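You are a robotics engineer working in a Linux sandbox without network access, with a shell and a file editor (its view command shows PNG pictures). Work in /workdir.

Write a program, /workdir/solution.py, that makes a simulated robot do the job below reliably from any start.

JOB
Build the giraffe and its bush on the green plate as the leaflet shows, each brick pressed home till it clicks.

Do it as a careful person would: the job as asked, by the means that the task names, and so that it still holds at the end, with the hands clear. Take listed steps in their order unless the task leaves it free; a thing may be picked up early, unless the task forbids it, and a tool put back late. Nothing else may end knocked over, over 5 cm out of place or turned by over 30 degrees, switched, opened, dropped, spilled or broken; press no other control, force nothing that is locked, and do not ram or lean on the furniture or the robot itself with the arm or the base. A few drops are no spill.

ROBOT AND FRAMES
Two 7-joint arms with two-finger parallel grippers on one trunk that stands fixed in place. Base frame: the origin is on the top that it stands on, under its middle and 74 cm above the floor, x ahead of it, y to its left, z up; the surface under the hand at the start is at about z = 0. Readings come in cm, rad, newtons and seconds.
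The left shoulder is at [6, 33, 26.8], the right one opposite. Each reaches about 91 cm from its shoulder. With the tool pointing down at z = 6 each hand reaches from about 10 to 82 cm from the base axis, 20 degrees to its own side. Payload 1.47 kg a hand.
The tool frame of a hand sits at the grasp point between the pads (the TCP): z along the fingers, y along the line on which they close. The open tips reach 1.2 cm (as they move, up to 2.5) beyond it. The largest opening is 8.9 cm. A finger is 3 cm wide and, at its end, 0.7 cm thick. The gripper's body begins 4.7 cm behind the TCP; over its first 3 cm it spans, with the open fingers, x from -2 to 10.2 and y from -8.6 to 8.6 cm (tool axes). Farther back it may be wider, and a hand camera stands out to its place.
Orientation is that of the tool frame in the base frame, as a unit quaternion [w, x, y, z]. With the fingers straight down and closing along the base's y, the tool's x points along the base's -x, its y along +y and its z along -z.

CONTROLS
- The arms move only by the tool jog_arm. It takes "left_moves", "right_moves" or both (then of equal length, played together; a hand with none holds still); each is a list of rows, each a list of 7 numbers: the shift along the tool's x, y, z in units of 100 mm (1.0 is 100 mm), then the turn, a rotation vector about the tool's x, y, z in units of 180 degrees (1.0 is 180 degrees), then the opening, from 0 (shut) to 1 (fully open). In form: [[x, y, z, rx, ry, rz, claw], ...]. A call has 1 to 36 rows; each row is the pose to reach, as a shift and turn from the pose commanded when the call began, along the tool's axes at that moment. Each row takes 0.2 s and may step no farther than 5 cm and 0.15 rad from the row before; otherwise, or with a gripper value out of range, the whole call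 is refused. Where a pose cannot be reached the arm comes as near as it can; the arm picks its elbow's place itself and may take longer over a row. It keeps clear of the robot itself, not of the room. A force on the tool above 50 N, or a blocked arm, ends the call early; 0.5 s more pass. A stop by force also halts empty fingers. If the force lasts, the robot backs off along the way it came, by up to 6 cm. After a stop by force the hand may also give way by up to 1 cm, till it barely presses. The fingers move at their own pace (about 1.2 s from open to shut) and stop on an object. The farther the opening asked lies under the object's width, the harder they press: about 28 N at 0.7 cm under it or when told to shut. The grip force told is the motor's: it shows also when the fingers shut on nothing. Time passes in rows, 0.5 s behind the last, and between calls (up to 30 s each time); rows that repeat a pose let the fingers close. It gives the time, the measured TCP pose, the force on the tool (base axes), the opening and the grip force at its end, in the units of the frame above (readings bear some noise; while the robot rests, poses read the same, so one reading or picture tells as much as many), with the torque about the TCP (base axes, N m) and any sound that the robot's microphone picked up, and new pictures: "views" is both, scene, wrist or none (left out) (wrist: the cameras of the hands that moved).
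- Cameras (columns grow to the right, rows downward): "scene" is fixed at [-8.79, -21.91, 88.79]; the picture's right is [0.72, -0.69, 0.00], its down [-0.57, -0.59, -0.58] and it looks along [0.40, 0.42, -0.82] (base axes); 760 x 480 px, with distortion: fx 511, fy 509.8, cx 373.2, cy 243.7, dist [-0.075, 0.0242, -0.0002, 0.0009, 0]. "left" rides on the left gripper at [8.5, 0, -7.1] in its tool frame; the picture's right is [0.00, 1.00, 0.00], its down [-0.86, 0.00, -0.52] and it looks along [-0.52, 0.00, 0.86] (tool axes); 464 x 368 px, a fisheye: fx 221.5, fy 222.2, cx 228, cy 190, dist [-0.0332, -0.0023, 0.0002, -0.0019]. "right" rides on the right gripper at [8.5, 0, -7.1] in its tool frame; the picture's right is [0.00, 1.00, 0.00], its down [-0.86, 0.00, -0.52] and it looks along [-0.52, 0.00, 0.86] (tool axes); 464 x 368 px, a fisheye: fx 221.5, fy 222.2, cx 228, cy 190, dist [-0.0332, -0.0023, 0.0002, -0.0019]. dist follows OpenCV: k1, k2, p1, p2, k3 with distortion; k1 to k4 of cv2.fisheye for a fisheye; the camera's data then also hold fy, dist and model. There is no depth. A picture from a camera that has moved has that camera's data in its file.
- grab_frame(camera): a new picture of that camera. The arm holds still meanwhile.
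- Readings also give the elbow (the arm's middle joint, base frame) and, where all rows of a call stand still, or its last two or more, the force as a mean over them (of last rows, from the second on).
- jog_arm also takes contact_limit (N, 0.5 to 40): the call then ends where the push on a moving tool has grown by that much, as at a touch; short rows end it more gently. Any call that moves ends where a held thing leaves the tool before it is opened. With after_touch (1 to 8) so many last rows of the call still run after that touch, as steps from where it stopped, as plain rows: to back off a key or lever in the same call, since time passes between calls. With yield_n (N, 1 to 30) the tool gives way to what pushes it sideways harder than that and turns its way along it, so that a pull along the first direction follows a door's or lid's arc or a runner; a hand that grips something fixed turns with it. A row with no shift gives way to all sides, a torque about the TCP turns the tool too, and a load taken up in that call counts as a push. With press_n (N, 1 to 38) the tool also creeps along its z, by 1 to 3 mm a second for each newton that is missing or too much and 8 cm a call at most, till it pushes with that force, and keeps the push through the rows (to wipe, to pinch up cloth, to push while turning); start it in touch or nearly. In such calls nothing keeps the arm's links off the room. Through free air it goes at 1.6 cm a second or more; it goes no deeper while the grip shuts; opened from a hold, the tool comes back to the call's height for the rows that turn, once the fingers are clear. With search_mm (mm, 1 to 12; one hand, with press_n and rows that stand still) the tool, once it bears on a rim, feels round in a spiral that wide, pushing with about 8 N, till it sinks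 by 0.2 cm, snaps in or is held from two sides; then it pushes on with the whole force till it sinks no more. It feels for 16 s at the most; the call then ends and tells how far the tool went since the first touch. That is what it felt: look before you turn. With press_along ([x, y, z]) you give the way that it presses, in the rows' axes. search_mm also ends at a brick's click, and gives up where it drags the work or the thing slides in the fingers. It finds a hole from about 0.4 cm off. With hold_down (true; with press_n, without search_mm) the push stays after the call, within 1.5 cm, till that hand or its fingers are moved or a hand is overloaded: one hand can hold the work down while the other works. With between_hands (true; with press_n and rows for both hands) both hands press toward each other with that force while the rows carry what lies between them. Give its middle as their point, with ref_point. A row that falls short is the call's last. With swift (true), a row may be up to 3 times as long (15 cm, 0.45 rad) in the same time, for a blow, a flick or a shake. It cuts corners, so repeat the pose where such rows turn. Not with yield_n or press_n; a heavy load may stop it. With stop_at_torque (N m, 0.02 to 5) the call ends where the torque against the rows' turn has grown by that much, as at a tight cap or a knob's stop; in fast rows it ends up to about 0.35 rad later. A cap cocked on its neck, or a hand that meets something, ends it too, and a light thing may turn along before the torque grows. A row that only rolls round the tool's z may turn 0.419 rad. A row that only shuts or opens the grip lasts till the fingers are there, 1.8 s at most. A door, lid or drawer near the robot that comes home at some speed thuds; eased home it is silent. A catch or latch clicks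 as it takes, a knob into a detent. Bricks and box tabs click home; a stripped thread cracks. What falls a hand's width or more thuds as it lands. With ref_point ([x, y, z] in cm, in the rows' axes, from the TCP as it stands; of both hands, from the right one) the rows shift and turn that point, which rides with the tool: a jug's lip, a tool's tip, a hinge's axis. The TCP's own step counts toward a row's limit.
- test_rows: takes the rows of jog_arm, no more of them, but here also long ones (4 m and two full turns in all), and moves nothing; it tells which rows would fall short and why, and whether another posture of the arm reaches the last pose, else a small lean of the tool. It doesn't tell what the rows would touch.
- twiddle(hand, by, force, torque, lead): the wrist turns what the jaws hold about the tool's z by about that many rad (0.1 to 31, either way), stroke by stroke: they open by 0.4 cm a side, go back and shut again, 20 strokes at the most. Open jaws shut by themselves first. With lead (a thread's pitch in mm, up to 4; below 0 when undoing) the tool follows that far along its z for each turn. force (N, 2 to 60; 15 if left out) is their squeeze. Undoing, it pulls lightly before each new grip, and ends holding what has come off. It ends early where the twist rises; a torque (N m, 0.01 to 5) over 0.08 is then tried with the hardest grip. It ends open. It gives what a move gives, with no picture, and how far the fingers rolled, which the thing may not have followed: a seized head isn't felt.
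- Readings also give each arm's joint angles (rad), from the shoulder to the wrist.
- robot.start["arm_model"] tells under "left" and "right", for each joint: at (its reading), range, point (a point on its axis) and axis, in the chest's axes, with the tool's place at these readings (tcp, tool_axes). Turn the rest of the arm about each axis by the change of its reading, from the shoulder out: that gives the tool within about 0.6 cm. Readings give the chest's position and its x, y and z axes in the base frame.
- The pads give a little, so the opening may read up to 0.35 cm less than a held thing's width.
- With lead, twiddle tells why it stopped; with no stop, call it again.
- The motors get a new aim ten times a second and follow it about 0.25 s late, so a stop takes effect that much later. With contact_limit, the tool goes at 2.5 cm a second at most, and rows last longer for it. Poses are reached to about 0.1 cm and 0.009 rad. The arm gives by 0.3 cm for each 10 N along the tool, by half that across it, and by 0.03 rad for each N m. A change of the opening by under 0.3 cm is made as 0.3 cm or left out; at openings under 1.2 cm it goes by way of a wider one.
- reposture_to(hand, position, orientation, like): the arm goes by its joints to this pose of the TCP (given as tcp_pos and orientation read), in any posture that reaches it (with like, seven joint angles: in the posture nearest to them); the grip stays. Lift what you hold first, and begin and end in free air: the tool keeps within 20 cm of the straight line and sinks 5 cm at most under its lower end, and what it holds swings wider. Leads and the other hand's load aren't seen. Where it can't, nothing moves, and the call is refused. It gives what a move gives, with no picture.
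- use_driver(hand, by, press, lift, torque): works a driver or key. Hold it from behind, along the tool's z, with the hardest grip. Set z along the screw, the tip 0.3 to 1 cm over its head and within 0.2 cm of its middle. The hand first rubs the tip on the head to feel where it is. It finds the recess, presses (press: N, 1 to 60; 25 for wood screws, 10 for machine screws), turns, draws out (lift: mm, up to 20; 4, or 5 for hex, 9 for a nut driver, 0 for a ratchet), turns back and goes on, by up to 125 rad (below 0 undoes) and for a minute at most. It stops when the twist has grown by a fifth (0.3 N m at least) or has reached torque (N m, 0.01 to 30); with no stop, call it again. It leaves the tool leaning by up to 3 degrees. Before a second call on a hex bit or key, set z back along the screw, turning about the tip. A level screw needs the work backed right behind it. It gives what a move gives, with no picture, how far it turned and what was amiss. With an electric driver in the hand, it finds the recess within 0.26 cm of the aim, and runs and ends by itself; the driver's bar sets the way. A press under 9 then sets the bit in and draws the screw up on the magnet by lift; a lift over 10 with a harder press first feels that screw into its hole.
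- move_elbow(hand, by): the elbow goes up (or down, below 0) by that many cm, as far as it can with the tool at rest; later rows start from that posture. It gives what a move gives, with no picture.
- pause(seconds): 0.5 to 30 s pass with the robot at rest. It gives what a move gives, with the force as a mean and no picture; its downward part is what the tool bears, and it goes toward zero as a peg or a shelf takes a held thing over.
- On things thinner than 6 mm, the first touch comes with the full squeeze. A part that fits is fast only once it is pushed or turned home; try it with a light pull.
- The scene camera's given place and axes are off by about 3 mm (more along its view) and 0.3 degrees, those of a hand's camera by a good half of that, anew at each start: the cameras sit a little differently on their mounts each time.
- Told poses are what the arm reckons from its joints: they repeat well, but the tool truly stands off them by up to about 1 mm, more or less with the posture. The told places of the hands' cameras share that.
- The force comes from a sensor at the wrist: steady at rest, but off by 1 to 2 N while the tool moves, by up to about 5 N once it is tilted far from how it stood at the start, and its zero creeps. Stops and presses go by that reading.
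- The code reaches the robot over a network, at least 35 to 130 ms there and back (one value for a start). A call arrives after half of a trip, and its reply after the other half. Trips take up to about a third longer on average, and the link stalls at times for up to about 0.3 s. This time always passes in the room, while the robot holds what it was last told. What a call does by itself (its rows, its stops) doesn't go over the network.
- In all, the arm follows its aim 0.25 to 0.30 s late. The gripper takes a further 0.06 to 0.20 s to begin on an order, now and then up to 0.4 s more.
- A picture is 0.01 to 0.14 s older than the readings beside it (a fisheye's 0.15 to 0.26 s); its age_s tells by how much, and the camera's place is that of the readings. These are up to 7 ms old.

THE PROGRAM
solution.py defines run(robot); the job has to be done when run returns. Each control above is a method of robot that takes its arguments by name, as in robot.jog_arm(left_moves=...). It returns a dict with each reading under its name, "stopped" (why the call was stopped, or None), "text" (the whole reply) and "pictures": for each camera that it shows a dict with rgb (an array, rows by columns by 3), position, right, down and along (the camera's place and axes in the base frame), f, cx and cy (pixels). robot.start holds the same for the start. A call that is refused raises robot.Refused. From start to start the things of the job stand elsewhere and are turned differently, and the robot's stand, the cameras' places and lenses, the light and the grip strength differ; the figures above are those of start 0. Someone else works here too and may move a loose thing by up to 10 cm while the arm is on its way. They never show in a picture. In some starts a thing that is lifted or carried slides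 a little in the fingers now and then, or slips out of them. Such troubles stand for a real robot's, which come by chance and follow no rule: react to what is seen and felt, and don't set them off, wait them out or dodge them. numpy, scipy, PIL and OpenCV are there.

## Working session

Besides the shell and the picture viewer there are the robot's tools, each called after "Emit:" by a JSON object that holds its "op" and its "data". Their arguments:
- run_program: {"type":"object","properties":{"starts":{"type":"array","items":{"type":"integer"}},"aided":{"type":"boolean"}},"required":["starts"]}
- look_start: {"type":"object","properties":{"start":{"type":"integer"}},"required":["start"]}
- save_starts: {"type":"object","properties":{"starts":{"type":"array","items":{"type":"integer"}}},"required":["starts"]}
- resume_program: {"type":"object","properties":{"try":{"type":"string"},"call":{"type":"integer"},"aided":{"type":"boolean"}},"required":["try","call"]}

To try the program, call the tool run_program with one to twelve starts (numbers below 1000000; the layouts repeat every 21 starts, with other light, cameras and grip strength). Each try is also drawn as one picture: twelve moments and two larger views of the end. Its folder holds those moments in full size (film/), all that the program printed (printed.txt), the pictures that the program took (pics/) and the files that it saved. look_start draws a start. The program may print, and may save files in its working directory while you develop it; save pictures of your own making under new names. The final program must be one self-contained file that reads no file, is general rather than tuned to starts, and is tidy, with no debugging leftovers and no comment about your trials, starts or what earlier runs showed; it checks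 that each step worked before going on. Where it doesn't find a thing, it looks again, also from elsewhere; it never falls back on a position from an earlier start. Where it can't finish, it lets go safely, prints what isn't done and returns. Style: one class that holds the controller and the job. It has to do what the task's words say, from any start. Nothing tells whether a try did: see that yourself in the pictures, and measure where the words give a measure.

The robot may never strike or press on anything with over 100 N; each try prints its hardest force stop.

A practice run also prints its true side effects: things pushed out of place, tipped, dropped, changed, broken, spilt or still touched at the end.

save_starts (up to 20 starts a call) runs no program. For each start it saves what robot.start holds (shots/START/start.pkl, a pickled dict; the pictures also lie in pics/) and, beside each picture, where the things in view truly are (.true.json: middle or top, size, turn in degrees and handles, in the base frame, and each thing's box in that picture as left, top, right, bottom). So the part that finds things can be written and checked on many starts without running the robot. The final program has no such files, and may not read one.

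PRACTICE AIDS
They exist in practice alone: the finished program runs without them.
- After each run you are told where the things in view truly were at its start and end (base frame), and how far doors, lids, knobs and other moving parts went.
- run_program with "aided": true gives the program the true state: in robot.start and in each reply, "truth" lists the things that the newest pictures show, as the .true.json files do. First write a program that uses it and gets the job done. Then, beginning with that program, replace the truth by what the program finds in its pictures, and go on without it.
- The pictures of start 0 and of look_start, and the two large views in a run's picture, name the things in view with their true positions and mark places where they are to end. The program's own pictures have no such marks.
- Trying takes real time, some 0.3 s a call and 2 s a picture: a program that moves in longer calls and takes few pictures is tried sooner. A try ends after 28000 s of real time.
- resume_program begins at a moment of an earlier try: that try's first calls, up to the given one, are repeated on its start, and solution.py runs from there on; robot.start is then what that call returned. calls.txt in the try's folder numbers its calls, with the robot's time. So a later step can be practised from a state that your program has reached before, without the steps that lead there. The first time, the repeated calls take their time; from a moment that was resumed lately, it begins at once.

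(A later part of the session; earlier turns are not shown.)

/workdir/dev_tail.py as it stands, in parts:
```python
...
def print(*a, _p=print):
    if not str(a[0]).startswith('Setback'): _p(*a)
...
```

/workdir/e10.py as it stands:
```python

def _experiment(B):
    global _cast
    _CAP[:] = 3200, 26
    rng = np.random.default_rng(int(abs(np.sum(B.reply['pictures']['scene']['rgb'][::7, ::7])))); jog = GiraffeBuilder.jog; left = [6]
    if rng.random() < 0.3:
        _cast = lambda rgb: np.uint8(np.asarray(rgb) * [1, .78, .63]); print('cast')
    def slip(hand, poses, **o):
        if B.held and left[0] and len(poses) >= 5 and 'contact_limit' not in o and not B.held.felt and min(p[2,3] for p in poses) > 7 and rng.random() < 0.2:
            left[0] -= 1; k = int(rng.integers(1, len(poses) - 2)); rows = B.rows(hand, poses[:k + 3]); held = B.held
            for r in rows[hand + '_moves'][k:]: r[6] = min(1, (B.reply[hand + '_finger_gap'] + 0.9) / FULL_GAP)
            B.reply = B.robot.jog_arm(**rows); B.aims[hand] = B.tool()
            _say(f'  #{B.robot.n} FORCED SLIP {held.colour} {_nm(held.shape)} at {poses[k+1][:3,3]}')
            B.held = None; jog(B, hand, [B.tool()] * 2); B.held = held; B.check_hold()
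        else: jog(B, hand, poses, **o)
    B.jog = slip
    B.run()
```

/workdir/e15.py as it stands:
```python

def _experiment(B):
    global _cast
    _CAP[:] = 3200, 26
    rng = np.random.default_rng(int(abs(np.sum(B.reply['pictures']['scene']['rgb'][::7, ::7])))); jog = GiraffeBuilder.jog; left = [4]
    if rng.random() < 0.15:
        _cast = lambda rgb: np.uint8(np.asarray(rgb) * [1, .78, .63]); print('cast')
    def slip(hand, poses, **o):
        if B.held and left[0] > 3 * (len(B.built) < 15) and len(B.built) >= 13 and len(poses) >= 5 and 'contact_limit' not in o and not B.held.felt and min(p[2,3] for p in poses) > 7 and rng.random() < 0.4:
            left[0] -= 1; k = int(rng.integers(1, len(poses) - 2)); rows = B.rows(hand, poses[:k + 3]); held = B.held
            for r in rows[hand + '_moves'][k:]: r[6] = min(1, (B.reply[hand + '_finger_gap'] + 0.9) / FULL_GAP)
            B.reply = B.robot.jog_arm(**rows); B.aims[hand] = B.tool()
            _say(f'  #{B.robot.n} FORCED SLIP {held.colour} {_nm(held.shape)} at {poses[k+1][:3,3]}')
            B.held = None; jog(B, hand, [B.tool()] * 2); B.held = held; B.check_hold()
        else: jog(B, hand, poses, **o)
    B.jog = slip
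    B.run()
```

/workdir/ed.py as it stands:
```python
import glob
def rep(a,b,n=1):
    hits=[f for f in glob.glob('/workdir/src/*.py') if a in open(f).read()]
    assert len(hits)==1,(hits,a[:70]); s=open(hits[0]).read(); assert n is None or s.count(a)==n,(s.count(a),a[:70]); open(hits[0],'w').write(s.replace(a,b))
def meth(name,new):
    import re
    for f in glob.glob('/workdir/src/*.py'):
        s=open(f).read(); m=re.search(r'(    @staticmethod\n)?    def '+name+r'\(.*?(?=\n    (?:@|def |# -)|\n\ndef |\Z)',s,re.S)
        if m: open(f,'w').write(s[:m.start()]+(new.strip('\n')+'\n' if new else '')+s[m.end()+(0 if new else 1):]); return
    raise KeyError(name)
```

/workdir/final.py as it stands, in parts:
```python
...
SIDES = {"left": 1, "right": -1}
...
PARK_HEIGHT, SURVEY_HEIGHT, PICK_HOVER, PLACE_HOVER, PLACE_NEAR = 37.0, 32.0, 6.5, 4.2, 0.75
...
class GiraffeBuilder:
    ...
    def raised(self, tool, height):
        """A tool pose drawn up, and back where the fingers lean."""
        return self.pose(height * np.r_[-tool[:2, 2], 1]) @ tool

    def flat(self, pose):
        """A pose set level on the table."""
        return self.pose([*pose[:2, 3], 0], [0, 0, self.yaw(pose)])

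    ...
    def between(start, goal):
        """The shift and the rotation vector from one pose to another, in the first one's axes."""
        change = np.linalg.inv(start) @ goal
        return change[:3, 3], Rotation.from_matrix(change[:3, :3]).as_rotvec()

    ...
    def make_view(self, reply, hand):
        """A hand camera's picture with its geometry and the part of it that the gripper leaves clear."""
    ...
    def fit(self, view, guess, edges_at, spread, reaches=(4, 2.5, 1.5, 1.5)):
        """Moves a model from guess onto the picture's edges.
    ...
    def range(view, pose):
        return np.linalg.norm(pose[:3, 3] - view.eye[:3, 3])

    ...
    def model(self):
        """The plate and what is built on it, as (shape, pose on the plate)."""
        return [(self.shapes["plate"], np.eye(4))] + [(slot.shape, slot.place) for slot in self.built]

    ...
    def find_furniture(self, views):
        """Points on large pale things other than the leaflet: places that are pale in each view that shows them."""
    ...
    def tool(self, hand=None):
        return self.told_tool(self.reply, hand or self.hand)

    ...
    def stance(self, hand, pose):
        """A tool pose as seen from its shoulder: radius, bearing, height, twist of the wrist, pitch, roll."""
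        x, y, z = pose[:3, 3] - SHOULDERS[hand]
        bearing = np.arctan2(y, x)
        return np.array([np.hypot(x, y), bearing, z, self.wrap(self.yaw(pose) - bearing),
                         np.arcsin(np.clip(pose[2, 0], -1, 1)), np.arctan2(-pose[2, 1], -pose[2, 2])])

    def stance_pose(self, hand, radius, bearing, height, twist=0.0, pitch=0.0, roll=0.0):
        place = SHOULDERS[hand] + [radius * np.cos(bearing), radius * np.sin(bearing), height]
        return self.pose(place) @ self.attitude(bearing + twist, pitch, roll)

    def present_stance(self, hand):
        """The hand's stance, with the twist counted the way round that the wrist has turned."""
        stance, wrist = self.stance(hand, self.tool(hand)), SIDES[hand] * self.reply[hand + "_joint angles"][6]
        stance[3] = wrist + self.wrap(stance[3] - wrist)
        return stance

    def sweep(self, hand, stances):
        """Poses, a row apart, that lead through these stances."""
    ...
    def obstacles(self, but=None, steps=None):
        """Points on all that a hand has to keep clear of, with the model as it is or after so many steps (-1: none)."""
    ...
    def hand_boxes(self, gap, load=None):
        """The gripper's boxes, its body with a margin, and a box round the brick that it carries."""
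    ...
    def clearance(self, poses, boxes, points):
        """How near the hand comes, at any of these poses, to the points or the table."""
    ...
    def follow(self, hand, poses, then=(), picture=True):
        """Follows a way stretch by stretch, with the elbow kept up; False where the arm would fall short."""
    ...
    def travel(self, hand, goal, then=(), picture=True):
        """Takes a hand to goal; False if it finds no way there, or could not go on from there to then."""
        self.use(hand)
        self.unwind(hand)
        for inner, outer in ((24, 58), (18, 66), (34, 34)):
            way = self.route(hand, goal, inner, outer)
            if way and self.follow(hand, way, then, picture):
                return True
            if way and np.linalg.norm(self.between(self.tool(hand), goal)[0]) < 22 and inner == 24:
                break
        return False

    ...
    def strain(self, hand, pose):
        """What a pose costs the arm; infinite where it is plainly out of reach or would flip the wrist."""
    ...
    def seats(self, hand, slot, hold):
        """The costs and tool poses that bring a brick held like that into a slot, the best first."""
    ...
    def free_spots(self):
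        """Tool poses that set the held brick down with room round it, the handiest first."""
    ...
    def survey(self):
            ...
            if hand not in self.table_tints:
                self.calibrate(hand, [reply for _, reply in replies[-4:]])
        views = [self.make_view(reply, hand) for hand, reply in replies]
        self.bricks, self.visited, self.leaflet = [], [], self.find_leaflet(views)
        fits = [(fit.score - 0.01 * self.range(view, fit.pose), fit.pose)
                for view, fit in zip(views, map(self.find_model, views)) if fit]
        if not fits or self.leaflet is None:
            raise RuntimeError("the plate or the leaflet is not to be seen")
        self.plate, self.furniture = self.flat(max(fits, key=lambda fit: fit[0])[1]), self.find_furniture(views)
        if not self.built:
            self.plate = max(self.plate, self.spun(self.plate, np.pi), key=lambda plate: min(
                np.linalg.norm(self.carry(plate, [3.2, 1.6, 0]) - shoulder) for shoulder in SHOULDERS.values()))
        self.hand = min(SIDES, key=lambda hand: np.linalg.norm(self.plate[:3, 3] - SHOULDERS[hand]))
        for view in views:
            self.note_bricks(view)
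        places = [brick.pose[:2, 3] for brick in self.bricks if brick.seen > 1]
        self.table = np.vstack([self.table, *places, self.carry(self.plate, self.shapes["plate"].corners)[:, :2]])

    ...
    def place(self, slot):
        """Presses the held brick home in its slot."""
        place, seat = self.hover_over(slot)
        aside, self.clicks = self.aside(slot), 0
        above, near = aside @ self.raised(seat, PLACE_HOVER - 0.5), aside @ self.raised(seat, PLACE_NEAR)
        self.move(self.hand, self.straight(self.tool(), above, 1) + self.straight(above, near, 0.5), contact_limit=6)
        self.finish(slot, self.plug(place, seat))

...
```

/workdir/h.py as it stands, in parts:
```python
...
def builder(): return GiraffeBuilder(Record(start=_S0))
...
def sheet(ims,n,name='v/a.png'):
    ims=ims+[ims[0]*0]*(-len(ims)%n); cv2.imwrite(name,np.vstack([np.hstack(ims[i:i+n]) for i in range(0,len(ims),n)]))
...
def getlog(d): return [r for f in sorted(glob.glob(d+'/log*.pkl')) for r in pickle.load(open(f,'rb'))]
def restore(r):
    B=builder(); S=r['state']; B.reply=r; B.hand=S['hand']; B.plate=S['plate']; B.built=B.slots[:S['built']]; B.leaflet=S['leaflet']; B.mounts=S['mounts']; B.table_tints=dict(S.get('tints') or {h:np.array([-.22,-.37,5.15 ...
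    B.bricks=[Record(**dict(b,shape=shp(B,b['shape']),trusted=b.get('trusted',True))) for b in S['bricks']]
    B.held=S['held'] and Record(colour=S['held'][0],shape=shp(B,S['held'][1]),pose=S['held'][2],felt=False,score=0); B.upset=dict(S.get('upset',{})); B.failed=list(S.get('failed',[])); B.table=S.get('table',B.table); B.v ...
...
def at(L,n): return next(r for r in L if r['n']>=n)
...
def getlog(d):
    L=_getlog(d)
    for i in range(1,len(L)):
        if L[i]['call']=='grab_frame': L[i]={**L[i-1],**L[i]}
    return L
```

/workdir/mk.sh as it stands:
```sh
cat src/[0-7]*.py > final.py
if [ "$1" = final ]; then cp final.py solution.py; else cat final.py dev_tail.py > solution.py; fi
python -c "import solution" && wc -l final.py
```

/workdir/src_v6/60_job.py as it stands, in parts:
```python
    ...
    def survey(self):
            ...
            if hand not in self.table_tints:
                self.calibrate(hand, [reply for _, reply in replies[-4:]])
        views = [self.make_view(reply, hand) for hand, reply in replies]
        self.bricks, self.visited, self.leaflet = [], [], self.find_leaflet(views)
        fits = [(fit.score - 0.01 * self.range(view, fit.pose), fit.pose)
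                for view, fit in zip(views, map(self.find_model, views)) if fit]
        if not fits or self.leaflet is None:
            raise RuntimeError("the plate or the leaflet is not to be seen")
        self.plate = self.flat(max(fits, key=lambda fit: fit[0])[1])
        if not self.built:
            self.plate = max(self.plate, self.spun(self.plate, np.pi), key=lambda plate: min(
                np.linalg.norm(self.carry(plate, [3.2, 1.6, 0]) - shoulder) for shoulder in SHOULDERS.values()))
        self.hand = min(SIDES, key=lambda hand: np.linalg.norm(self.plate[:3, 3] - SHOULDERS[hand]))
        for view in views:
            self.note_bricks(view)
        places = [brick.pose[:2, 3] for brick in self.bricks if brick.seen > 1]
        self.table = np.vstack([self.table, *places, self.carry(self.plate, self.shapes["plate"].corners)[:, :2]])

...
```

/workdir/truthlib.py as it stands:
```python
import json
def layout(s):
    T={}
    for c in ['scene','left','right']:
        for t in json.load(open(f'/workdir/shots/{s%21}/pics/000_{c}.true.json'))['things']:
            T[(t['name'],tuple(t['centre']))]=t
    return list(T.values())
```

```bash
cd /workdir; cat > /tmp/a.py <<'E'
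import sys; sys.path.insert(0,'/workdir')
from h import *
L=getlog('runs/034_start331')
for n in list(range(618,636)):
    r=at(L,n)
    if r['n']==n and 'left_tcp_pos' in r: B=restore(r); print(n,r['call'],np.round(B.stance('left',B.tool('left'))*[1,57.3,1,57.3,57.3,57.3]),r['left_tcp_pos'],np.round(r['left_joint angles'],1),r['left_elbow'])
s=at(L,3); 
L0=getlog('runs/034_start331'); B=builder()
R=[(r,h) for r in L0[:12] for h in ('left','right') if h in r.get('pictures',{}) and r['call']=='jog_arm']
B=restore(at(L,20)); V=[B.make_view(r,h) for r,h in R]; F=B.find_furniture(V); print(len(V),F.shape,F.min(0) if len(F) else 0,F.max(0) if len(F) else 0)
R=[(r,h) for r in L0 if 571<r['n']<586 for h in ('left','right') if h in r.get('pictures',{}) and r['call']=='jog_arm' and r[h+'_finger_gap']>8]
V=[B.make_view(r,h) for r,h in R]; F=B.find_furniture(V); print(len(V),F.shape,F.min(0) if len(F) else 0,F.max(0) if len(F) else 0)
print([ (t['name'],t['centre'],t['size']) for r in L0 for t in r.get('truth') or [] if 'chair' in t['name']][:2])
E
python /tmp/a.py; ls runs/034_start331/film
```

```text
618 jog_arm [  29.   15.    9. -106.   53.   -0.] [33.71, 40.29, 9.23] [ 0.1  0.2 -0.8  2.4  0.7  1.4 -2.9] [16.59, 36.0, 54.51]
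619 move_elbow [  29.   15.    9. -106.   53.   -0.] [33.7, 40.29, 9.22] [ 0.1  0.2 -0.8  2.4  0.7  1.4 -2.9] [16.59, 36.0, 54.51]
621 jog_arm [  29.   15.   11. -106.   46.    0.] [33.66, 40.29, 10.85] [ 0.2  0.  -0.9  2.5  0.6  1.3 -2.7] [10.69, 36.3, 56.02]
622 move_elbow [  29.   15.   11. -106.   46.    0.] [33.65, 40.28, 10.85] [ 0.2  0.  -0.9  2.5  0.6  1.3 -2.7] [10.69, 36.3, 56.02]
624 jog_arm [  42.   25.   19. -134.   14.    0.] [43.77, 51.01, 19.1] [ 0.   0.  -0.6  2.1  0.2  1.2 -2.5] [11.0, 35.6, 55.99]
625 move_elbow [  42.   25.   19. -134.   14.    0.] [43.78, 50.93, 19.11] [ 0.   0.  -0.6  2.1  0.2  1.2 -2.5] [10.9, 35.6, 56.0]
627 jog_arm [  42.   25.   13. -136.   43.    3.] [44.39, 51.13, 12.78] [-0.2  0.5 -0.5  1.8  0.6  1.7 -2.9] [23.51, 39.8, 49.88]
628 jog_arm [  46.   30.   19. -140.   44.    3.] [45.8, 55.59, 19.31] [-0.3  0.6 -0.5  1.5  0.6  1.9 -2.8] [23.9, 42.21, 48.7]
629 grab_frame [  46.   30.   19. -140.   44.    3.] [45.8, 55.59, 19.31] [-0.3  0.6 -0.5  1.5  0.6  1.9 -2.8] [23.9, 42.21, 48.7]
630 move_elbow [  46.   30.   19. -140.   44.    3.] [45.81, 55.56, 19.4] [-0.5  0.6 -0.4  1.5  0.5  1.9 -2.8] [22.69, 43.4, 49.09]
632 jog_arm [  42.   25.   17. -134.   14.   -0.] [43.87, 50.79, 16.95] [-0.2  0.  -0.4  2.1  0.2  1.2 -2.5] [11.79, 35.81, 55.88]
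633 move_elbow [  42.   25.   17. -134.   14.   -0.] [43.82, 50.81, 16.9] [-0.2  0.  -0.4  2.1  0.2  1.2 -2.5] [11.79, 35.81, 55.88]
635 jog_arm [  42.   25.   12. -134.   42.   -0.] [43.87, 50.92, 11.96] [-0.3  0.5 -0.4  1.8  0.5  1.6 -2.8] [22.2, 40.91, 50.51]
8 (195, 3) [46. 56.  1.] [66. 76. 19.]
8 (0, 3) 0 0
00_0s.png
01_56s.png
02_90s.png
03_142s.png
04_198s.png
05_309s.png
06_423s.png
07_614s.png
08_718s.png
09_886s.png
10_1039s.png
11_1217s.pngTraceback (most recent call last):
  File "/tmp/a.py", line 13, in <module>
    print([ (t['name'],t['centre'],t['size']) for r in L0 for t in r.get('truth') or [] if 'chair' in t['name']][:2])
                                   ~^^^^^^^^
KeyError: 'size'
```

```bash
cd /workdir; cat > /tmp/e.py <<'E'
import sys; sys.path.insert(0,'/workdir')
from ed import *
meth('route','''
    def lowered(self, hand, way, boxes, points):
        """The same way, but low wherever there is ample room, so that a load has not far to fall."""
        start, first, last, end = way
        stances = np.linspace(first, last, len(self.sweep(hand, [first, last])) + 1)
        for stance in stances:
            while stance[2] > min(start[2], end[2]) + 1 and self.clearance(
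                    [self.stance_pose(hand, *stance - [0, 0, 1.5, 0, 0, 0])], boxes, points) > 2.5:
                stance[2] -= 1.5
        stances[:, 2] = ndimage.maximum_filter1d([start[2], *stances[:, 2], end[2]], 3)[1:-1]
        return [start, *stances, end]

    def ways(self, hand, goal, inner, outer):
        """Stances that lead to goal and swing round the shoulder between two radii, the lowest way first."""
        start, end = self.present_stance(hand), self.stance(hand, goal)
        shift, turn = map(np.linalg.norm, self.between(self.tool(hand), goal))
        if shift < 3 and turn < 0.7:
            yield [start, end]
        lowest = max(start[2], end[2])
        if np.linalg.norm(self.tool(hand)[:2, 3] - goal[:2, 3]) > 8:
            lowest = max(lowest, max(place[2, 3] + shape.top for shape, place in self.model()) + 4.5)
        for height in np.r_[np.arange(lowest, 33, 3.5), PARK_HEIGHT]:
            first, last = (np.array([np.clip(radius, inner, outer), bearing, height, twist, 0, 0])
                           for radius, bearing, _, twist, *_ in (start, end))
            yield [start, first, last, end]
            leaning = np.r_[first[:4], start[4:]]
            if abs(start[4]) > 0.1 and all(self.strain(hand, pose) < 9 for pose in self.sweep(hand, [leaning, last])):
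                yield [start, leaning, last, end]

    def route(self, hand, goal, inner, outer, low):
        """Poses along the first of those ways that is free, lowered if low; None if there is none."""
        points = self.obstacles()
        boxes = self.hand_boxes(max(self.gaps[hand], self.reply[hand + "_finger_gap"]), self.held)
        at_start, at_goal = (self.clearance([pose], boxes, points) for pose in (self.tool(hand), goal))

        def is_free(way):
            return self.clearance(self.sweep(hand, way), boxes, points) >= np.clip(min(at_start, at_goal) - 0.2, 0.05, 1.5)

        way = next(filter(is_free, self.ways(hand, goal, inner, outer)), None) if at_goal > 0 else None
        if way and low and len(way) > 2:
            way = next(filter(is_free, [self.lowered(hand, way, boxes, points)]), way)
        return way and self.sweep(hand, way)[:-1] + [goal]
''')
rep('''        for inner, outer in ((24, 58), (18, 66), (34, 34)):
            way = self.route(hand, goal, inner, outer)
            if way and self.follow(hand, way, then, picture):
                return True
            if way and np.linalg.norm(self.between(self.tool(hand), goal)[0]) < 22 and inner == 24:
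                break
''','''        for (inner, outer), low in product(((24, 58), (18, 66), (34, 34)), (True, False) if self.held else [False]):
            way = self.route(hand, goal, inner, outer, low)
            if way and self.follow(hand, way, then, picture):
                return True
            if way and not low and inner == 24 and np.linalg.norm(self.between(self.tool(hand), goal)[0]) < 22:
                break
''')
rep('''        self.plate, self.furniture = self.flat(max(fits, key=lambda fit: fit[0])[1]), self.find_furniture(views)
''','''        self.plate = self.flat(max(fits, key=lambda fit: fit[0])[1])
        self.furniture = np.unique(np.vstack([self.furniture, self.find_furniture(views)]), axis=0)
''')
E
python /tmp/e.py; sh mk.sh; cat > /tmp/a.py <<'E'
import sys; sys.path.insert(0,'/workdir')
from h import *
import time
L=getlog('runs/034_start327')
def prof(B,goal):
    B.gaps[B.hand]=0
    for low in (False,True):
        t=time.time(); w=B.route(B.hand,goal,24,58,low); print('  ',low,w and np.round([p[2,3] for p in w]).astype(int),round(time.time()-t,2))
r=at(L,433); B=restore(r); B.held=restore(at(L,434)).held; B.aims={h:B.tool(h) for h in SIDES}
prof(B,B.raised(next(B.free_spots()),6.5))
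L=getlog('runs/033_start315')
for i,r in enumerate(L[:-3]):
    if r['state']['held'] and not L[i-1]['state']['held'] and r['state']['built'] in (3,8,11,13,14,15,16):
        B=restore(r); s=B.seats(B.hand,B.slots[len(B.built)],B.held.pose)
        if s: print(len(B.built),B.tool()[:3,3],s[0].tool[:3,3]); prof(B,B.raised(s[0].tool,4.2))
E
python /tmp/a.py
```

```text
1863 final.py
   False [13 16 19 19 19 19 19 19 19 16 14 12 10] 0.01
   True [13 16 16 13 10 10 10 10 10 10 10 10 10] 0.02
3 [30.32 54.42  9.67] [27.032 22.718  5.67 ]
   False [10 10 10 10 10 10 10 10 10 10 10 10 10 10] 0.01
   True [10 10 10 10 10 10 10 10 10 10 10 10 10 10] 0.01
8 [39.03 31.92  9.6 ] [32.234 19.929  9.46 ]
   False [12 14 14 14 14 14 14 14 14 14 14 14] 0.01
   True [10  9  9  9 11 14 14 14 14 14 14] 0.02
11 [22.55 46.13  9.53] [31.966 19.938 13.27 ]
   False [12 15 17 17 17 17 17 17 17 17 17 17 17] 0.01
   True [10 10 10 10 10 10 10 12 14 16 17 17 17] 0.02
13 [14.09  6.1   9.61] [31.763 20.008 17.139]
   False [13 15 18 21 21 21 21 21 21 21 21] 0.01
   True [13 15 18 21 21 18 15 12  9 12 14 16 18 20 21 21 21] 0.02
14 [28.24  2.1   9.64] [32.35  19.614 19.06 ]
   False [13 16 20 23 23 23 23 23 23 23] 0.01
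   True [10 10 12 15 17 20 22 23 23 23] 0.02
15 [33.65 44.27  9.63] [30.657 19.618 21.01 ]
   False [13 16 19 22 25 25 25 25 25 25 25 25 25] 0.01
   True [10 10 10 10 13 15 18 20 22 24 25 25 25] 0.03
16 [38.03 36.91  9.62] [31.7   21.764 20.988]
   False [13 16 19 22 25 25 25 25 25 25 25 25 25 25 25 25 25 25 25 25 25 25] 0.01
   True [10 10 10 10 10 10 13 16 16 18 18 19 22 24 24 25 25 25 25] 0.05
```

```bash
cd /workdir; cat > /tmp/e.py <<'E'
import sys; sys.path.insert(0,'/workdir')
from ed import *
rep('''        for stance in stances:
            while stance[2] > min(start[2], end[2]) + 1 and self.clearance(
                    [self.stance_pose(hand, *stance - [0, 0, 1.5, 0, 0, 0])], boxes, points) > 2.5:
                stance[2] -= 1.5
''','''        for stance in stances:
            pose = self.stance_pose(hand, *stance)
            room = min(2.5, self.clearance([pose], boxes, points) - 0.4)
            for drop in np.arange(1.5, stance[2] - min(start[2], end[2]) + 0.5, 1.5):
                if self.clearance([self.pose([0, 0, -drop]) @ pose], boxes, points) < room:
                    break
                stance[2] = pose[2, 3] - drop
''')
E
python /tmp/e.py; sh mk.sh; python /tmp/a.py | grep True; grep -n "SHOULDERS\[\"left\"\], 7.7" src/*.py | cut -c1-80; sed -n 1,200p runs/034_start332/trace.txt | grep -n -A12 'passed its limit' | cut -c1-170 | tail -9
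```

```text
1866 final.py
   True [10 10 10 10 10 10 10 10 10 10] 0.02
   True [10 10 10 10 10 10 10 10 10 10 10 10 10 10] 0.01
   True [10  9  9  9 11 14 14 14 14 14 14] 0.02
   True [10 10 10 10 10 10 10 12 14 16 17 17 17] 0.02
   True [ 9  9 12 14 16 18 20 21 21 21] 0.02
   True [10 10 12 15 17 20 22 23 23 23] 0.02
   True [10 10 10 10 13 15 18 20 22 24 25 25 25] 0.03
   True [10 10 10 10 10 10 13 16 16 18 18 19 22 24 24 25 25 25 25] 0.05
src/40_motion.py:98:        for foot, radius in ((SHOULDERS["left"], 7.7), (SHOU
100-  #363 move left y2x2 slope [19.7  33.68  0.  ] tilt0.0 m1.99 rg19 r14 psi135 p35 gap4.7 cost27.6 ROUGH [0.61 0.   0.  ]
101-  #367 set_down
102-  #380 t542.4 stopped in row 14 (left hand): the force on the tool changed by as much as was asked; the commanded pose now l [] [33.41 37.47  3.25] F [0.5, 0.6, 0.8] 
103-  #388 move left y2x2 slope [33.51 36.54  0.  ] tilt0.0 m2.02 rg19 r28 psi-93 p0 gap4.7 cost2.2 r25 psi46 p0
104-  #397 aim [-0.02 -0.08  4.15] [ 0.14 -0.21 -0.16] held [-0.01 -0.    3.11] (0.62, 0.64)
105-  #399 aim [-0.01 -0.02  0.74] [ 0.14 -0.22 -0.14] held [0.   0.   3.11] (0.65, 0.63)
106-  #400 touch 0.08 F [-0.4  0.7  4.8]
107-  #401 rub dz -0.11 rad -0.03 tan 0.02 F [-1.1 -0.4  2.8]
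108-  #407 press 15-25 -> clk 1 sunk 0.37 over -0.15 Fz [ 9.  9. 10. 12. 20.  1.] z [-0.05 -0.23 -0.32 -0.33 -0.35 -0.37]
```

```bash
cd /workdir; python - <<'E'
from h import *
L=getlog('runs/034_start332')
ims=[]
for n in range(322,331):
    r=at(L,n)
    if r['n']==n: 
        print(n,r['call'],r['left_tcp_pos'],r['left_force'],np.round(r['left_joint angles'],1),[(t['centre'],t['tilt']) for t in r.get('truth') or [] if 'two-by-two sloped' in t['name'] and t['centre'][2]<3])
        if 'left' in r.get('pictures',{}): ims.append(r['pictures']['left']['rgb'][...,::-1].astype(np.uint8))
print(at(L,327)['text'][:600])
sheet(ims,3)
E
```

```text
322 move_elbow [28.6, 35.78, 14.17] [0.5, 0.9, -0.1] [ 0.4 -0.8 -0.5  2.8 -0.4  1.1 -1.2] [([15.9, 33.6, 1.2], 0)]
324 jog_arm [21.52, 34.88, 11.03] [3.7, 2.4, -0.8] [ 0.6 -0.1 -0.7  2.6 -0.   1.5 -1.5] [([15.9, 33.6, 1.2], 0)]
325 jog_arm [18.47, 34.64, 6.93] [3.9, 2.0, -0.6] [ 0.6 -0.  -0.7  2.7 -0.   1.3 -1.5] [([15.9, 33.6, 1.2], 0)]
326 jog_arm [17.05, 34.38, 4.95] [3.5, 2.1, -0.6] [ 0.6  0.  -0.7  2.8 -0.   1.2 -1.6] [([15.9, 33.6, 1.2], 0)]
327 jog_arm [21.52, 34.36, 4.34] [3.6, 2.5, 1.4] [ 0.6  0.2 -0.7  2.6  0.1  1.2 -1.7] [([19.7, 33.6, 1.2], 0)]
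328 jog_arm [22.58, 34.46, 5.88] [3.4, 2.4, -1.0] [ 0.6  0.1 -0.7  2.6  0.1  1.3 -1.6] [([19.7, 33.6, 1.2], 0)]
329 jog_arm [22.58, 34.46, 5.87] [3.4, 2.4, -1.0] [ 0.6  0.1 -0.7  2.6  0.1  1.3 -1.6] [([19.7, 33.6, 1.2], 0)]
330 jog_arm [26.35, 34.86, 10.88] [3.4, 2.6, -0.8] [ 0.6  0.1 -0.7  2.4  0.1  1.5 -1.6] [([19.7, 33.6, 1.2], 0)]
clock: 464.2
left_tcp_pos: [21.52, 34.36, 4.34]
left_orientation: [0.31, 0.682, -0.602, -0.276]
left_force: [3.6, 2.5, 1.4]
left_wrist_torque: [-0.26, 0.45, 0.28]
left_finger_gap: 0.0
left_gripper_force: 0.0
left_joint angles: [0.585, 0.18, -0.67, 2.616, 0.112, 1.248, -1.658]
left_elbow: [15.5, 30.6, 54.91]
right_tcp_pos: [11.19, -74.64, 37.0]
right_orientation: [-0.001, 0.749, -0.662, 0.001]
right_force: [-0.5, 0.5, -0.1]
right_wrist_torque: [-0.07, -0.1, 0.01]
right_finger_gap: 8.88
right_gripper_force: 0.0
right_joint angles: [-0.7, -0.244, -0.642, 1.834, -0.143, 1.506, 0.127]
right_elbow: 
```

```bash
cd /workdir; sh mk.sh; sed -i 's/_CAP\[:\] = 3200, 26/_CAP[:] = 2000, 22/' e15.py e10.py; cat e15.py >> solution.py
```

```text
1866 final.py
```

Emit:
{"op": "run_program", "data": {"starts": [327,330,331,332,333,334], "aided": true}}

```text
start 327: the program ran to its end; ended at 866 s after 622 calls; force stops 0; side effects: none; picture: runs/035_start327/film.png
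truly, at the start (base frame, cm): green base plate middle [25.1, 14.1, 0.5], turned 114.0 degrees; brown two-by-two brick middle [9.2, 50.1, 1.2], turned -23.0 degrees; brown two-by-two brick middle [24.7, 41.5, 1.2], turned -178.0 degrees; light green round brick middle [22.6, 33.2, 1.2], turned -39.0 degrees; yellow two-by-two brick middle [35.9, 35.1, 1.2], turned 157.0 degrees; yellow two-by-two brick middle [34.4, 49.9, 1.2], turned -132.0 degrees; yellow two-by-six brick middle [21.1, -15.0, 1.2], turned -39.0 degrees; yellow two-by-two sloped brick middle [29.7, 31.3, 1.2], turned -105.0 degrees; orange two-by-two brick middle [33.6, 42.1, 1.2], turned -104.0 degrees; yellow two-by-two brick middle [16.9, 50.9, 1.2], turned -76.0 degrees; yellow two-by-two sloped brick middle [18.1, 39.7, 1.2], turned -149.0 degrees; orange two-by-two brick middle [14.6, 57.2, 1.2], turned -121.0 degrees; yellow two-by-two brick middle [23.4, 56.4, 1.2], turned 168.0 degrees; orange two-by-two brick middle [15.4, 32.6, 1.2], turned -126.0 degrees; yellow two-by-three brick middle [11.5, 4.6, 1.2], turned 138.0 degrees; yellow two-by-three sloped brick middle [26.4, 1.3, 1.2], turned -15.0 degrees
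truly, at the end (base frame, cm): green base plate middle [23.4, 14.9, 0.5], turned 113.0 degrees; brown two-by-two brick middle [26.2, 12.5, 1.8], turned -157.0 degrees; brown two-by-two brick middle [23.7, 18.4, 1.8], turned 113.0 degrees; light green round brick middle [20.5, 13.6, 1.8], turned -157.0 degrees; yellow two-by-two brick middle [23.7, 18.4, 3.7], turned 113.0 degrees; yellow two-by-six brick middle [24.9, 15.5, 5.7], turned -67.0 degrees; yellow two-by-two sloped brick middle [23.7, 18.4, 7.6], turned 113.0 degrees; yellow two-by-two brick middle [26.2, 12.6, 11.4], turned -157.0 degrees; yellow two-by-two sloped brick middle [24.9, 15.5, 9.5], turned 114.0 degrees; orange two-by-two brick middle [26.2, 12.6, 13.3], turned -157.0 degrees; yellow two-by-three brick middle [26.5, 11.8, 15.3], turned -67.0 degrees; yellow two-by-three sloped brick middle [26.5, 11.9, 17.2], turned -67.0 degrees; brown round brick middle [25.1, 13.0, 19.1], turned 97.0 degrees; brown round brick middle [26.6, 13.6, 19.1], turned 68.0 degrees
The giraffe and its bush are built.
END built 17 calls 622 t 865.9 cpu 48 setbacks 2

start 330: the program ran to its end; ended at 2002 s after 1092 calls; force stops 0; side effects: giraffe on the floor; picture: runs/035_start330/film.png
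truly, at the start (base frame, cm): green base plate middle [27.3, 21.0, 0.5], turned 124.0 degrees; brown two-by-two brick middle [16.1, 40.4, 1.2], turned -176.0 degrees; brown two-by-two brick middle [23.9, 44.5, 1.2], turned -166.0 degrees; light green round brick middle [24.6, 32.5, 1.2], turned 175.0 degrees; yellow two-by-two brick middle [37.3, 38.1, 1.2], turned -143.0 degrees; yellow two-by-two brick middle [37.6, 49.3, 1.2], turned -143.0 degrees; yellow two-by-six brick middle [21.4, -0.3, 1.2], turned -58.0 degrees; yellow two-by-two sloped brick middle [35.0, 43.5, 1.2], turned -90.0 degrees; orange two-by-two brick middle [32.0, 49.0, 1.2], turned 166.0 degrees; yellow two-by-two brick middle [18.3, 52.8, 1.2], turned -86.0 degrees; yellow two-by-two sloped brick middle [12.6, 53.1, 1.2], turned 101.0 degrees; orange two-by-two brick middle [25.0, 39.4, 1.2], turned 1.0 degrees; yellow two-by-two brick middle [24.4, 55.7, 1.2], turned -8.0 degrees; orange two-by-two brick middle [9.2, 46.5, 1.2], turned -130.0 degrees; yellow two-by-three brick middle [10.2, -4.4, 1.2], turned -19.0 degrees; yellow two-by-three sloped brick middle [22.6, -17.2, 1.2], turned -72.0 degrees
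truly, at the end (base frame, cm): green base plate middle [25.3, 22.0, 0.5], turned 120.0 degrees; brown two-by-two brick middle [28.2, 20.0, 1.8], turned 120.0 degrees; brown two-by-two brick middle [25.0, 25.5, 1.8], turned 120.0 degrees; light green round brick middle [22.5, 20.4, 1.8], turned 120.0 degrees; yellow two-by-two brick middle [28.2, 20.0, 3.7], turned -150.0 degrees; yellow two-by-two brick middle [25.0, 25.5, 3.7], turned 120.0 degrees; yellow two-by-six brick middle [26.6, 22.8, 5.7], turned -60.0 degrees; yellow two-by-two sloped brick middle [25.0, 25.5, 7.6], turned 120.0 degrees; yellow two-by-two sloped brick middle [26.6, 22.8, 9.5], turned 120.0 degrees; yellow two-by-two brick middle [28.2, 20.0, 11.4], turned -60.0 degrees; orange two-by-two brick middle [28.2, 20.0, 13.3], turned 30.0 degrees; yellow two-by-three brick middle [28.6, 19.3, 15.3], turned 120.0 degrees; yellow two-by-three sloped brick middle [28.5, 19.3, 17.2], turned -60.0 degrees; brown round brick middle [27.0, 20.3, 19.1], turned -152.0 degrees
END built 16 calls 1093 t 2001.5 cpu 266 setbacks 8

start 331: the program ran to its end; ended at 1040 s after 729 calls; force stops 0; side effects: none; picture: runs/035_start331/film.png
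truly, at the start (base frame, cm): green base plate middle [30.9, 13.8, 0.5], turned -108.0 degrees; brown two-by-two brick middle [13.4, 46.7, 1.2], turned -87.0 degrees; brown two-by-two brick middle [25.9, 52.0, 1.2], turned -22.0 degrees; light green round brick middle [28.1, 33.1, 1.2], turned -167.0 degrees; yellow two-by-two brick middle [32.3, 51.7, 1.2], turned -135.0 degrees; yellow two-by-two brick middle [42.3, 38.8, 1.2], turned 178.0 degrees; yellow two-by-six brick middle [18.0, -3.4, 1.2], turned 68.0 degrees; yellow two-by-two sloped brick middle [39.9, 29.1, 1.2], turned -124.0 degrees; orange two-by-two brick middle [42.1, 45.3, 1.2], turned 169.0 degrees; yellow two-by-two brick middle [19.2, 42.2, 1.2], turned -65.0 degrees; yellow two-by-two sloped brick middle [18.5, 29.0, 1.2], turned -39.0 degrees; orange two-by-two brick middle [28.5, 38.6, 1.2], turned -5.0 degrees; yellow two-by-two brick middle [29.5, 45.8, 1.2], turned -102.0 degrees; orange two-by-two brick middle [21.3, 35.3, 1.2], turned 47.0 degrees; yellow two-by-three brick middle [26.2, -1.7, 1.2], turned 31.0 degrees; yellow two-by-three sloped brick middle [30.6, -15.8, 1.2], turned -123.0 degrees
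truly, at the end (base frame, cm): green base plate middle [29.9, 14.6, 0.5], turned -107.0 degrees; brown two-by-two brick middle [30.5, 11.1, 1.8], turned 163.0 degrees; brown two-by-two brick middle [32.4, 17.2, 1.8], turned -17.0 degrees; light green round brick middle [26.9, 15.6, 1.8], turned -107.0 degrees; yellow two-by-two brick middle [32.4, 17.2, 3.7], turned 163.0 degrees; yellow two-by-two brick middle [30.5, 11.1, 7.6], turned 163.0 degrees; yellow two-by-six brick middle [31.4, 14.2, 5.7], turned 73.0 degrees; yellow two-by-two sloped brick middle [32.4, 17.2, 7.6], turned 73.0 degrees; orange two-by-two brick middle [30.5, 11.1, 9.5], turned -17.0 degrees; yellow two-by-two brick middle [30.5, 11.1, 11.4], turned -107.0 degrees; yellow two-by-two sloped brick middle [31.4, 14.2, 9.5], turned 73.0 degrees; orange two-by-two brick middle [31.4, 14.2, 7.6], turned -107.0 degrees; yellow two-by-two brick middle [30.5, 11.1, 3.7], turned 163.0 degrees; orange two-by-two brick middle [30.5, 11.1, 13.3], turned -17.0 degrees; yellow two-by-three brick middle [30.2, 10.4, 15.3], turned 73.0 degrees; yellow two-by-three sloped brick middle [30.2, 10.4, 17.2], turned -107.0 degrees
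truly, parts that move: high chair tray slides from 0 (shut) to 60 (open) mm: 0 at the start, 0 to 0 on the way, 0 at the end
The giraffe and its bush are built.
END built 17 calls 729 t 1040.4 cpu 80 setbacks 4

start 332: the program ran to its end; ended at 1284 s after 805 calls; force stops 0; side effects: none; picture: runs/035_start332/film.png
truly, at the start (base frame, cm): green base plate middle [21.3, 20.0, 0.5], turned -164.0 degrees; brown two-by-two brick middle [11.7, 40.4, 1.2], turned -41.0 degrees; brown two-by-two brick middle [23.2, 45.9, 1.2], turned -89.0 degrees; light green round brick middle [23.0, 31.8, 1.2], turned -120.0 degrees; yellow two-by-two brick middle [31.8, 34.5, 1.2], turned -1.0 degrees; yellow two-by-two brick middle [38.4, 48.9, 1.2], turned 159.0 degrees; yellow two-by-six brick middle [22.5, 5.8, 1.2], turned 54.0 degrees; yellow two-by-two sloped brick middle [38.3, 37.8, 1.2], turned -173.0 degrees; orange two-by-two brick middle [29.5, 50.4, 1.2], turned -177.0 degrees; yellow two-by-two brick middle [19.1, 51.3, 1.2], turned -90.0 degrees; yellow two-by-two sloped brick middle [15.9, 33.6, 1.2], turned -43.0 degrees; orange two-by-two brick middle [22.9, 39.6, 1.2], turned 114.0 degrees; yellow two-by-two brick middle [24.0, 53.8, 1.2], turned -86.0 degrees; orange two-by-two brick middle [12.6, 51.6, 1.2], turned -45.0 degrees; yellow two-by-three brick middle [9.7, 4.7, 1.2], turned -171.0 degrees; yellow two-by-three sloped brick middle [26.7, -6.2, 1.2], turned 66.0 degrees
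truly, at the end (base frame, cm): green base plate middle [27.1, 19.2, 0.5], turned -165.0 degrees; brown two-by-two brick middle [29.8, 21.6, 1.8], turned -75.0 degrees; brown two-by-two brick middle [23.6, 20.0, 1.8], turned 105.0 degrees; light green round brick middle [27.9, 16.1, 1.8], turned -165.0 degrees; yellow two-by-two brick middle [23.6, 20.0, 3.7], turned -75.0 degrees; yellow two-by-two brick middle [29.8, 21.6, 3.7], turned 104.0 degrees; yellow two-by-six brick middle [26.7, 20.8, 5.7], turned -166.0 degrees; yellow two-by-two sloped brick middle [23.6, 19.9, 7.6], turned -166.0 degrees; orange two-by-two brick middle [26.7, 20.7, 7.6], turned 104.0 degrees; yellow two-by-two brick middle [29.8, 21.5, 11.4], turned -166.0 degrees; yellow two-by-two sloped brick middle [26.7, 20.7, 9.5], turned -166.0 degrees; orange two-by-two brick middle [29.8, 21.5, 13.3], turned 104.0 degrees; yellow two-by-two brick middle [29.8, 21.5, 7.6], turned -75.0 degrees; orange two-by-two brick middle [29.8, 21.5, 9.5], turned -165.0 degrees; yellow two-by-three brick middle [30.6, 21.7, 15.3], turned 14.0 degrees; yellow two-by-three sloped brick middle [30.6, 21.6, 17.2], turned 14.0 degrees
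cast
Not built: brick 16, the brown 1x1 round
Not built: brick 17, the brown 1x1 round
END built 15 calls 805 t 1283.7 cpu 158 setbacks 14

start 333: the program ran to its end; ended at 1213 s after 764 calls; force stops 0; side effects: none; picture: runs/035_start333/film.png
truly, at the start (base frame, cm): green base plate middle [27.1, 16.2, 0.5], turned -81.0 degrees; brown two-by-two brick middle [19.2, 42.6, 1.2], turned 165.0 degrees; brown two-by-two brick middle [24.5, 46.1, 1.2], turned -87.0 degrees; light green round brick middle [20.8, 31.6, 1.2], turned -179.0 degrees; yellow two-by-two brick middle [38.7, 34.6, 1.2], turned -35.0 degrees; yellow two-by-two brick middle [38.8, 46.4, 1.2], turned 179.0 degrees; yellow two-by-six brick middle [19.6, -8.7, 1.2], turned 16.0 degrees; yellow two-by-two sloped brick middle [34.1, 40.7, 1.2], turned 1.0 degrees; orange two-by-two brick middle [33.6, 50.0, 1.2], turned 166.0 degrees; yellow two-by-two brick middle [18.4, 51.6, 1.2], turned -85.0 degrees; yellow two-by-two sloped brick middle [15.5, 34.8, 1.2], turned -69.0 degrees; orange two-by-two brick middle [24.7, 40.3, 1.2], turned -86.0 degrees; yellow two-by-two brick middle [23.9, 52.0, 1.2], turned -98.0 degrees; orange two-by-two brick middle [12.6, 53.0, 1.2], turned -158.0 degrees; yellow two-by-three brick middle [16.7, 2.4, 1.2], turned 152.0 degrees; yellow two-by-three sloped brick middle [25.8, 3.0, 1.2], turned -157.0 degrees
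truly, at the end (base frame, cm): green base plate middle [25.9, 17.0, 0.5], turned -81.0 degrees; brown two-by-two brick middle [28.0, 14.1, 1.8], turned -171.0 degrees; brown two-by-two brick middle [26.9, 20.4, 1.8], turned -171.0 degrees; light green round brick middle [22.7, 16.4, 1.8], turned -171.0 degrees; yellow two-by-two brick middle [26.9, 20.4, 3.7], turned -81.0 degrees; yellow two-by-two brick middle [28.0, 14.1, 3.7], turned 99.0 degrees; yellow two-by-six brick middle [27.5, 17.2, 5.7], turned 99.0 degrees; yellow two-by-two sloped brick middle [26.9, 20.4, 7.6], turned 99.0 degrees; orange two-by-two brick middle [27.4, 17.2, 7.6], turned 10.0 degrees; yellow two-by-two brick middle [28.0, 14.1, 11.4], turned -171.0 degrees; yellow two-by-two sloped brick middle [27.4, 17.2, 9.5], turned 100.0 degrees; orange two-by-two brick middle [27.9, 14.1, 13.3], turned -170.0 degrees; yellow two-by-two brick middle [28.0, 14.1, 7.6], turned -171.0 degrees; orange two-by-two brick middle [28.0, 14.1, 9.5], turned 99.0 degrees; yellow two-by-three brick middle [28.1, 13.3, 15.3], turned 100.0 degrees; yellow two-by-three sloped brick middle [28.1, 13.3, 17.2], turned -80.0 degrees
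The giraffe and its bush are built.
END built 17 calls 764 t 1212.8 cpu 113 setbacks 5

start 334: the program ran to its end; ended at 1295 s after 829 calls; force stops 0; side effects: none; picture: runs/035_start334/film.png
truly, at the start (base frame, cm): green base plate middle [22.9, -21.0, 0.5], turned -171.0 degrees; brown two-by-two brick middle [12.1, -2.7, 1.2], turned 32.0 degrees; brown two-by-two brick middle [23.8, 6.2, 1.2], turned -90.0 degrees; light green round brick middle [24.5, -6.5, 1.2], turned 180.0 degrees; yellow two-by-two brick middle [34.7, -2.6, 1.2], turned 90.0 degrees; yellow two-by-two brick middle [37.9, 8.4, 1.2], turned -27.0 degrees; yellow two-by-six brick middle [17.7, -43.0, 1.2], turned -89.0 degrees; yellow two-by-two sloped brick middle [37.7, 3.1, 1.2], turned 177.0 degrees; orange two-by-two brick middle [30.9, 4.6, 1.2], turned 42.0 degrees; yellow two-by-two brick middle [18.9, 12.1, 1.2], turned -90.0 degrees; yellow two-by-two sloped brick middle [18.9, -2.9, 1.2], turned 119.0 degrees; orange two-by-two brick middle [25.7, -1.4, 1.2], turned -136.0 degrees; yellow two-by-two brick middle [16.3, 17.2, 1.2], turned 13.0 degrees; orange two-by-two brick middle [16.8, 4.2, 1.2], turned 5.0 degrees; yellow two-by-three brick middle [9.3, -44.2, 1.2], turned 117.0 degrees; yellow two-by-three sloped brick middle [25.6, -44.4, 1.2], turned -100.0 degrees
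truly, at the end (base frame, cm): green base plate middle [26.3, -20.1, 0.5], turned -178.0 degrees; brown two-by-two brick middle [29.5, -18.3, 1.8], turned 2.0 degrees; brown two-by-two brick middle [23.1, -18.6, 1.8], turned -178.0 degrees; light green round brick middle [26.5, -23.3, 1.8], turned 92.0 degrees; yellow two-by-two brick middle [29.5, -18.3, 7.6], turned -88.0 degrees; yellow two-by-two brick middle [23.1, -18.6, 3.7], turned -88.0 degrees; yellow two-by-six brick middle [26.3, -18.5, 5.7], turned 2.0 degrees; yellow two-by-two sloped brick middle [23.1, -18.6, 7.6], turned -178.0 degrees; orange two-by-two brick middle [29.5, -18.3, 9.5], turned 2.0 degrees; yellow two-by-two brick middle [29.5, -18.3, 3.7], turned -178.0 degrees; yellow two-by-two sloped brick middle [26.3, -18.4, 9.5], turned -178.0 degrees; orange two-by-two brick middle [26.3, -18.5, 7.6], turned -178.0 degrees; yellow two-by-two brick middle [29.4, -18.3, 11.4], turned 2.0 degrees; orange two-by-two brick middle [29.4, -18.3, 13.3], turned -88.0 degrees; yellow two-by-three brick middle [30.2, -18.3, 15.3], turned -178.0 degrees; yellow two-by-three sloped brick middle [30.2, -18.3, 17.2], turned 2.0 degrees
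Not built: brick 17, the brown 1x1 round
END built 16 calls 829 t 1294.7 cpu 139 setbacks 14
```

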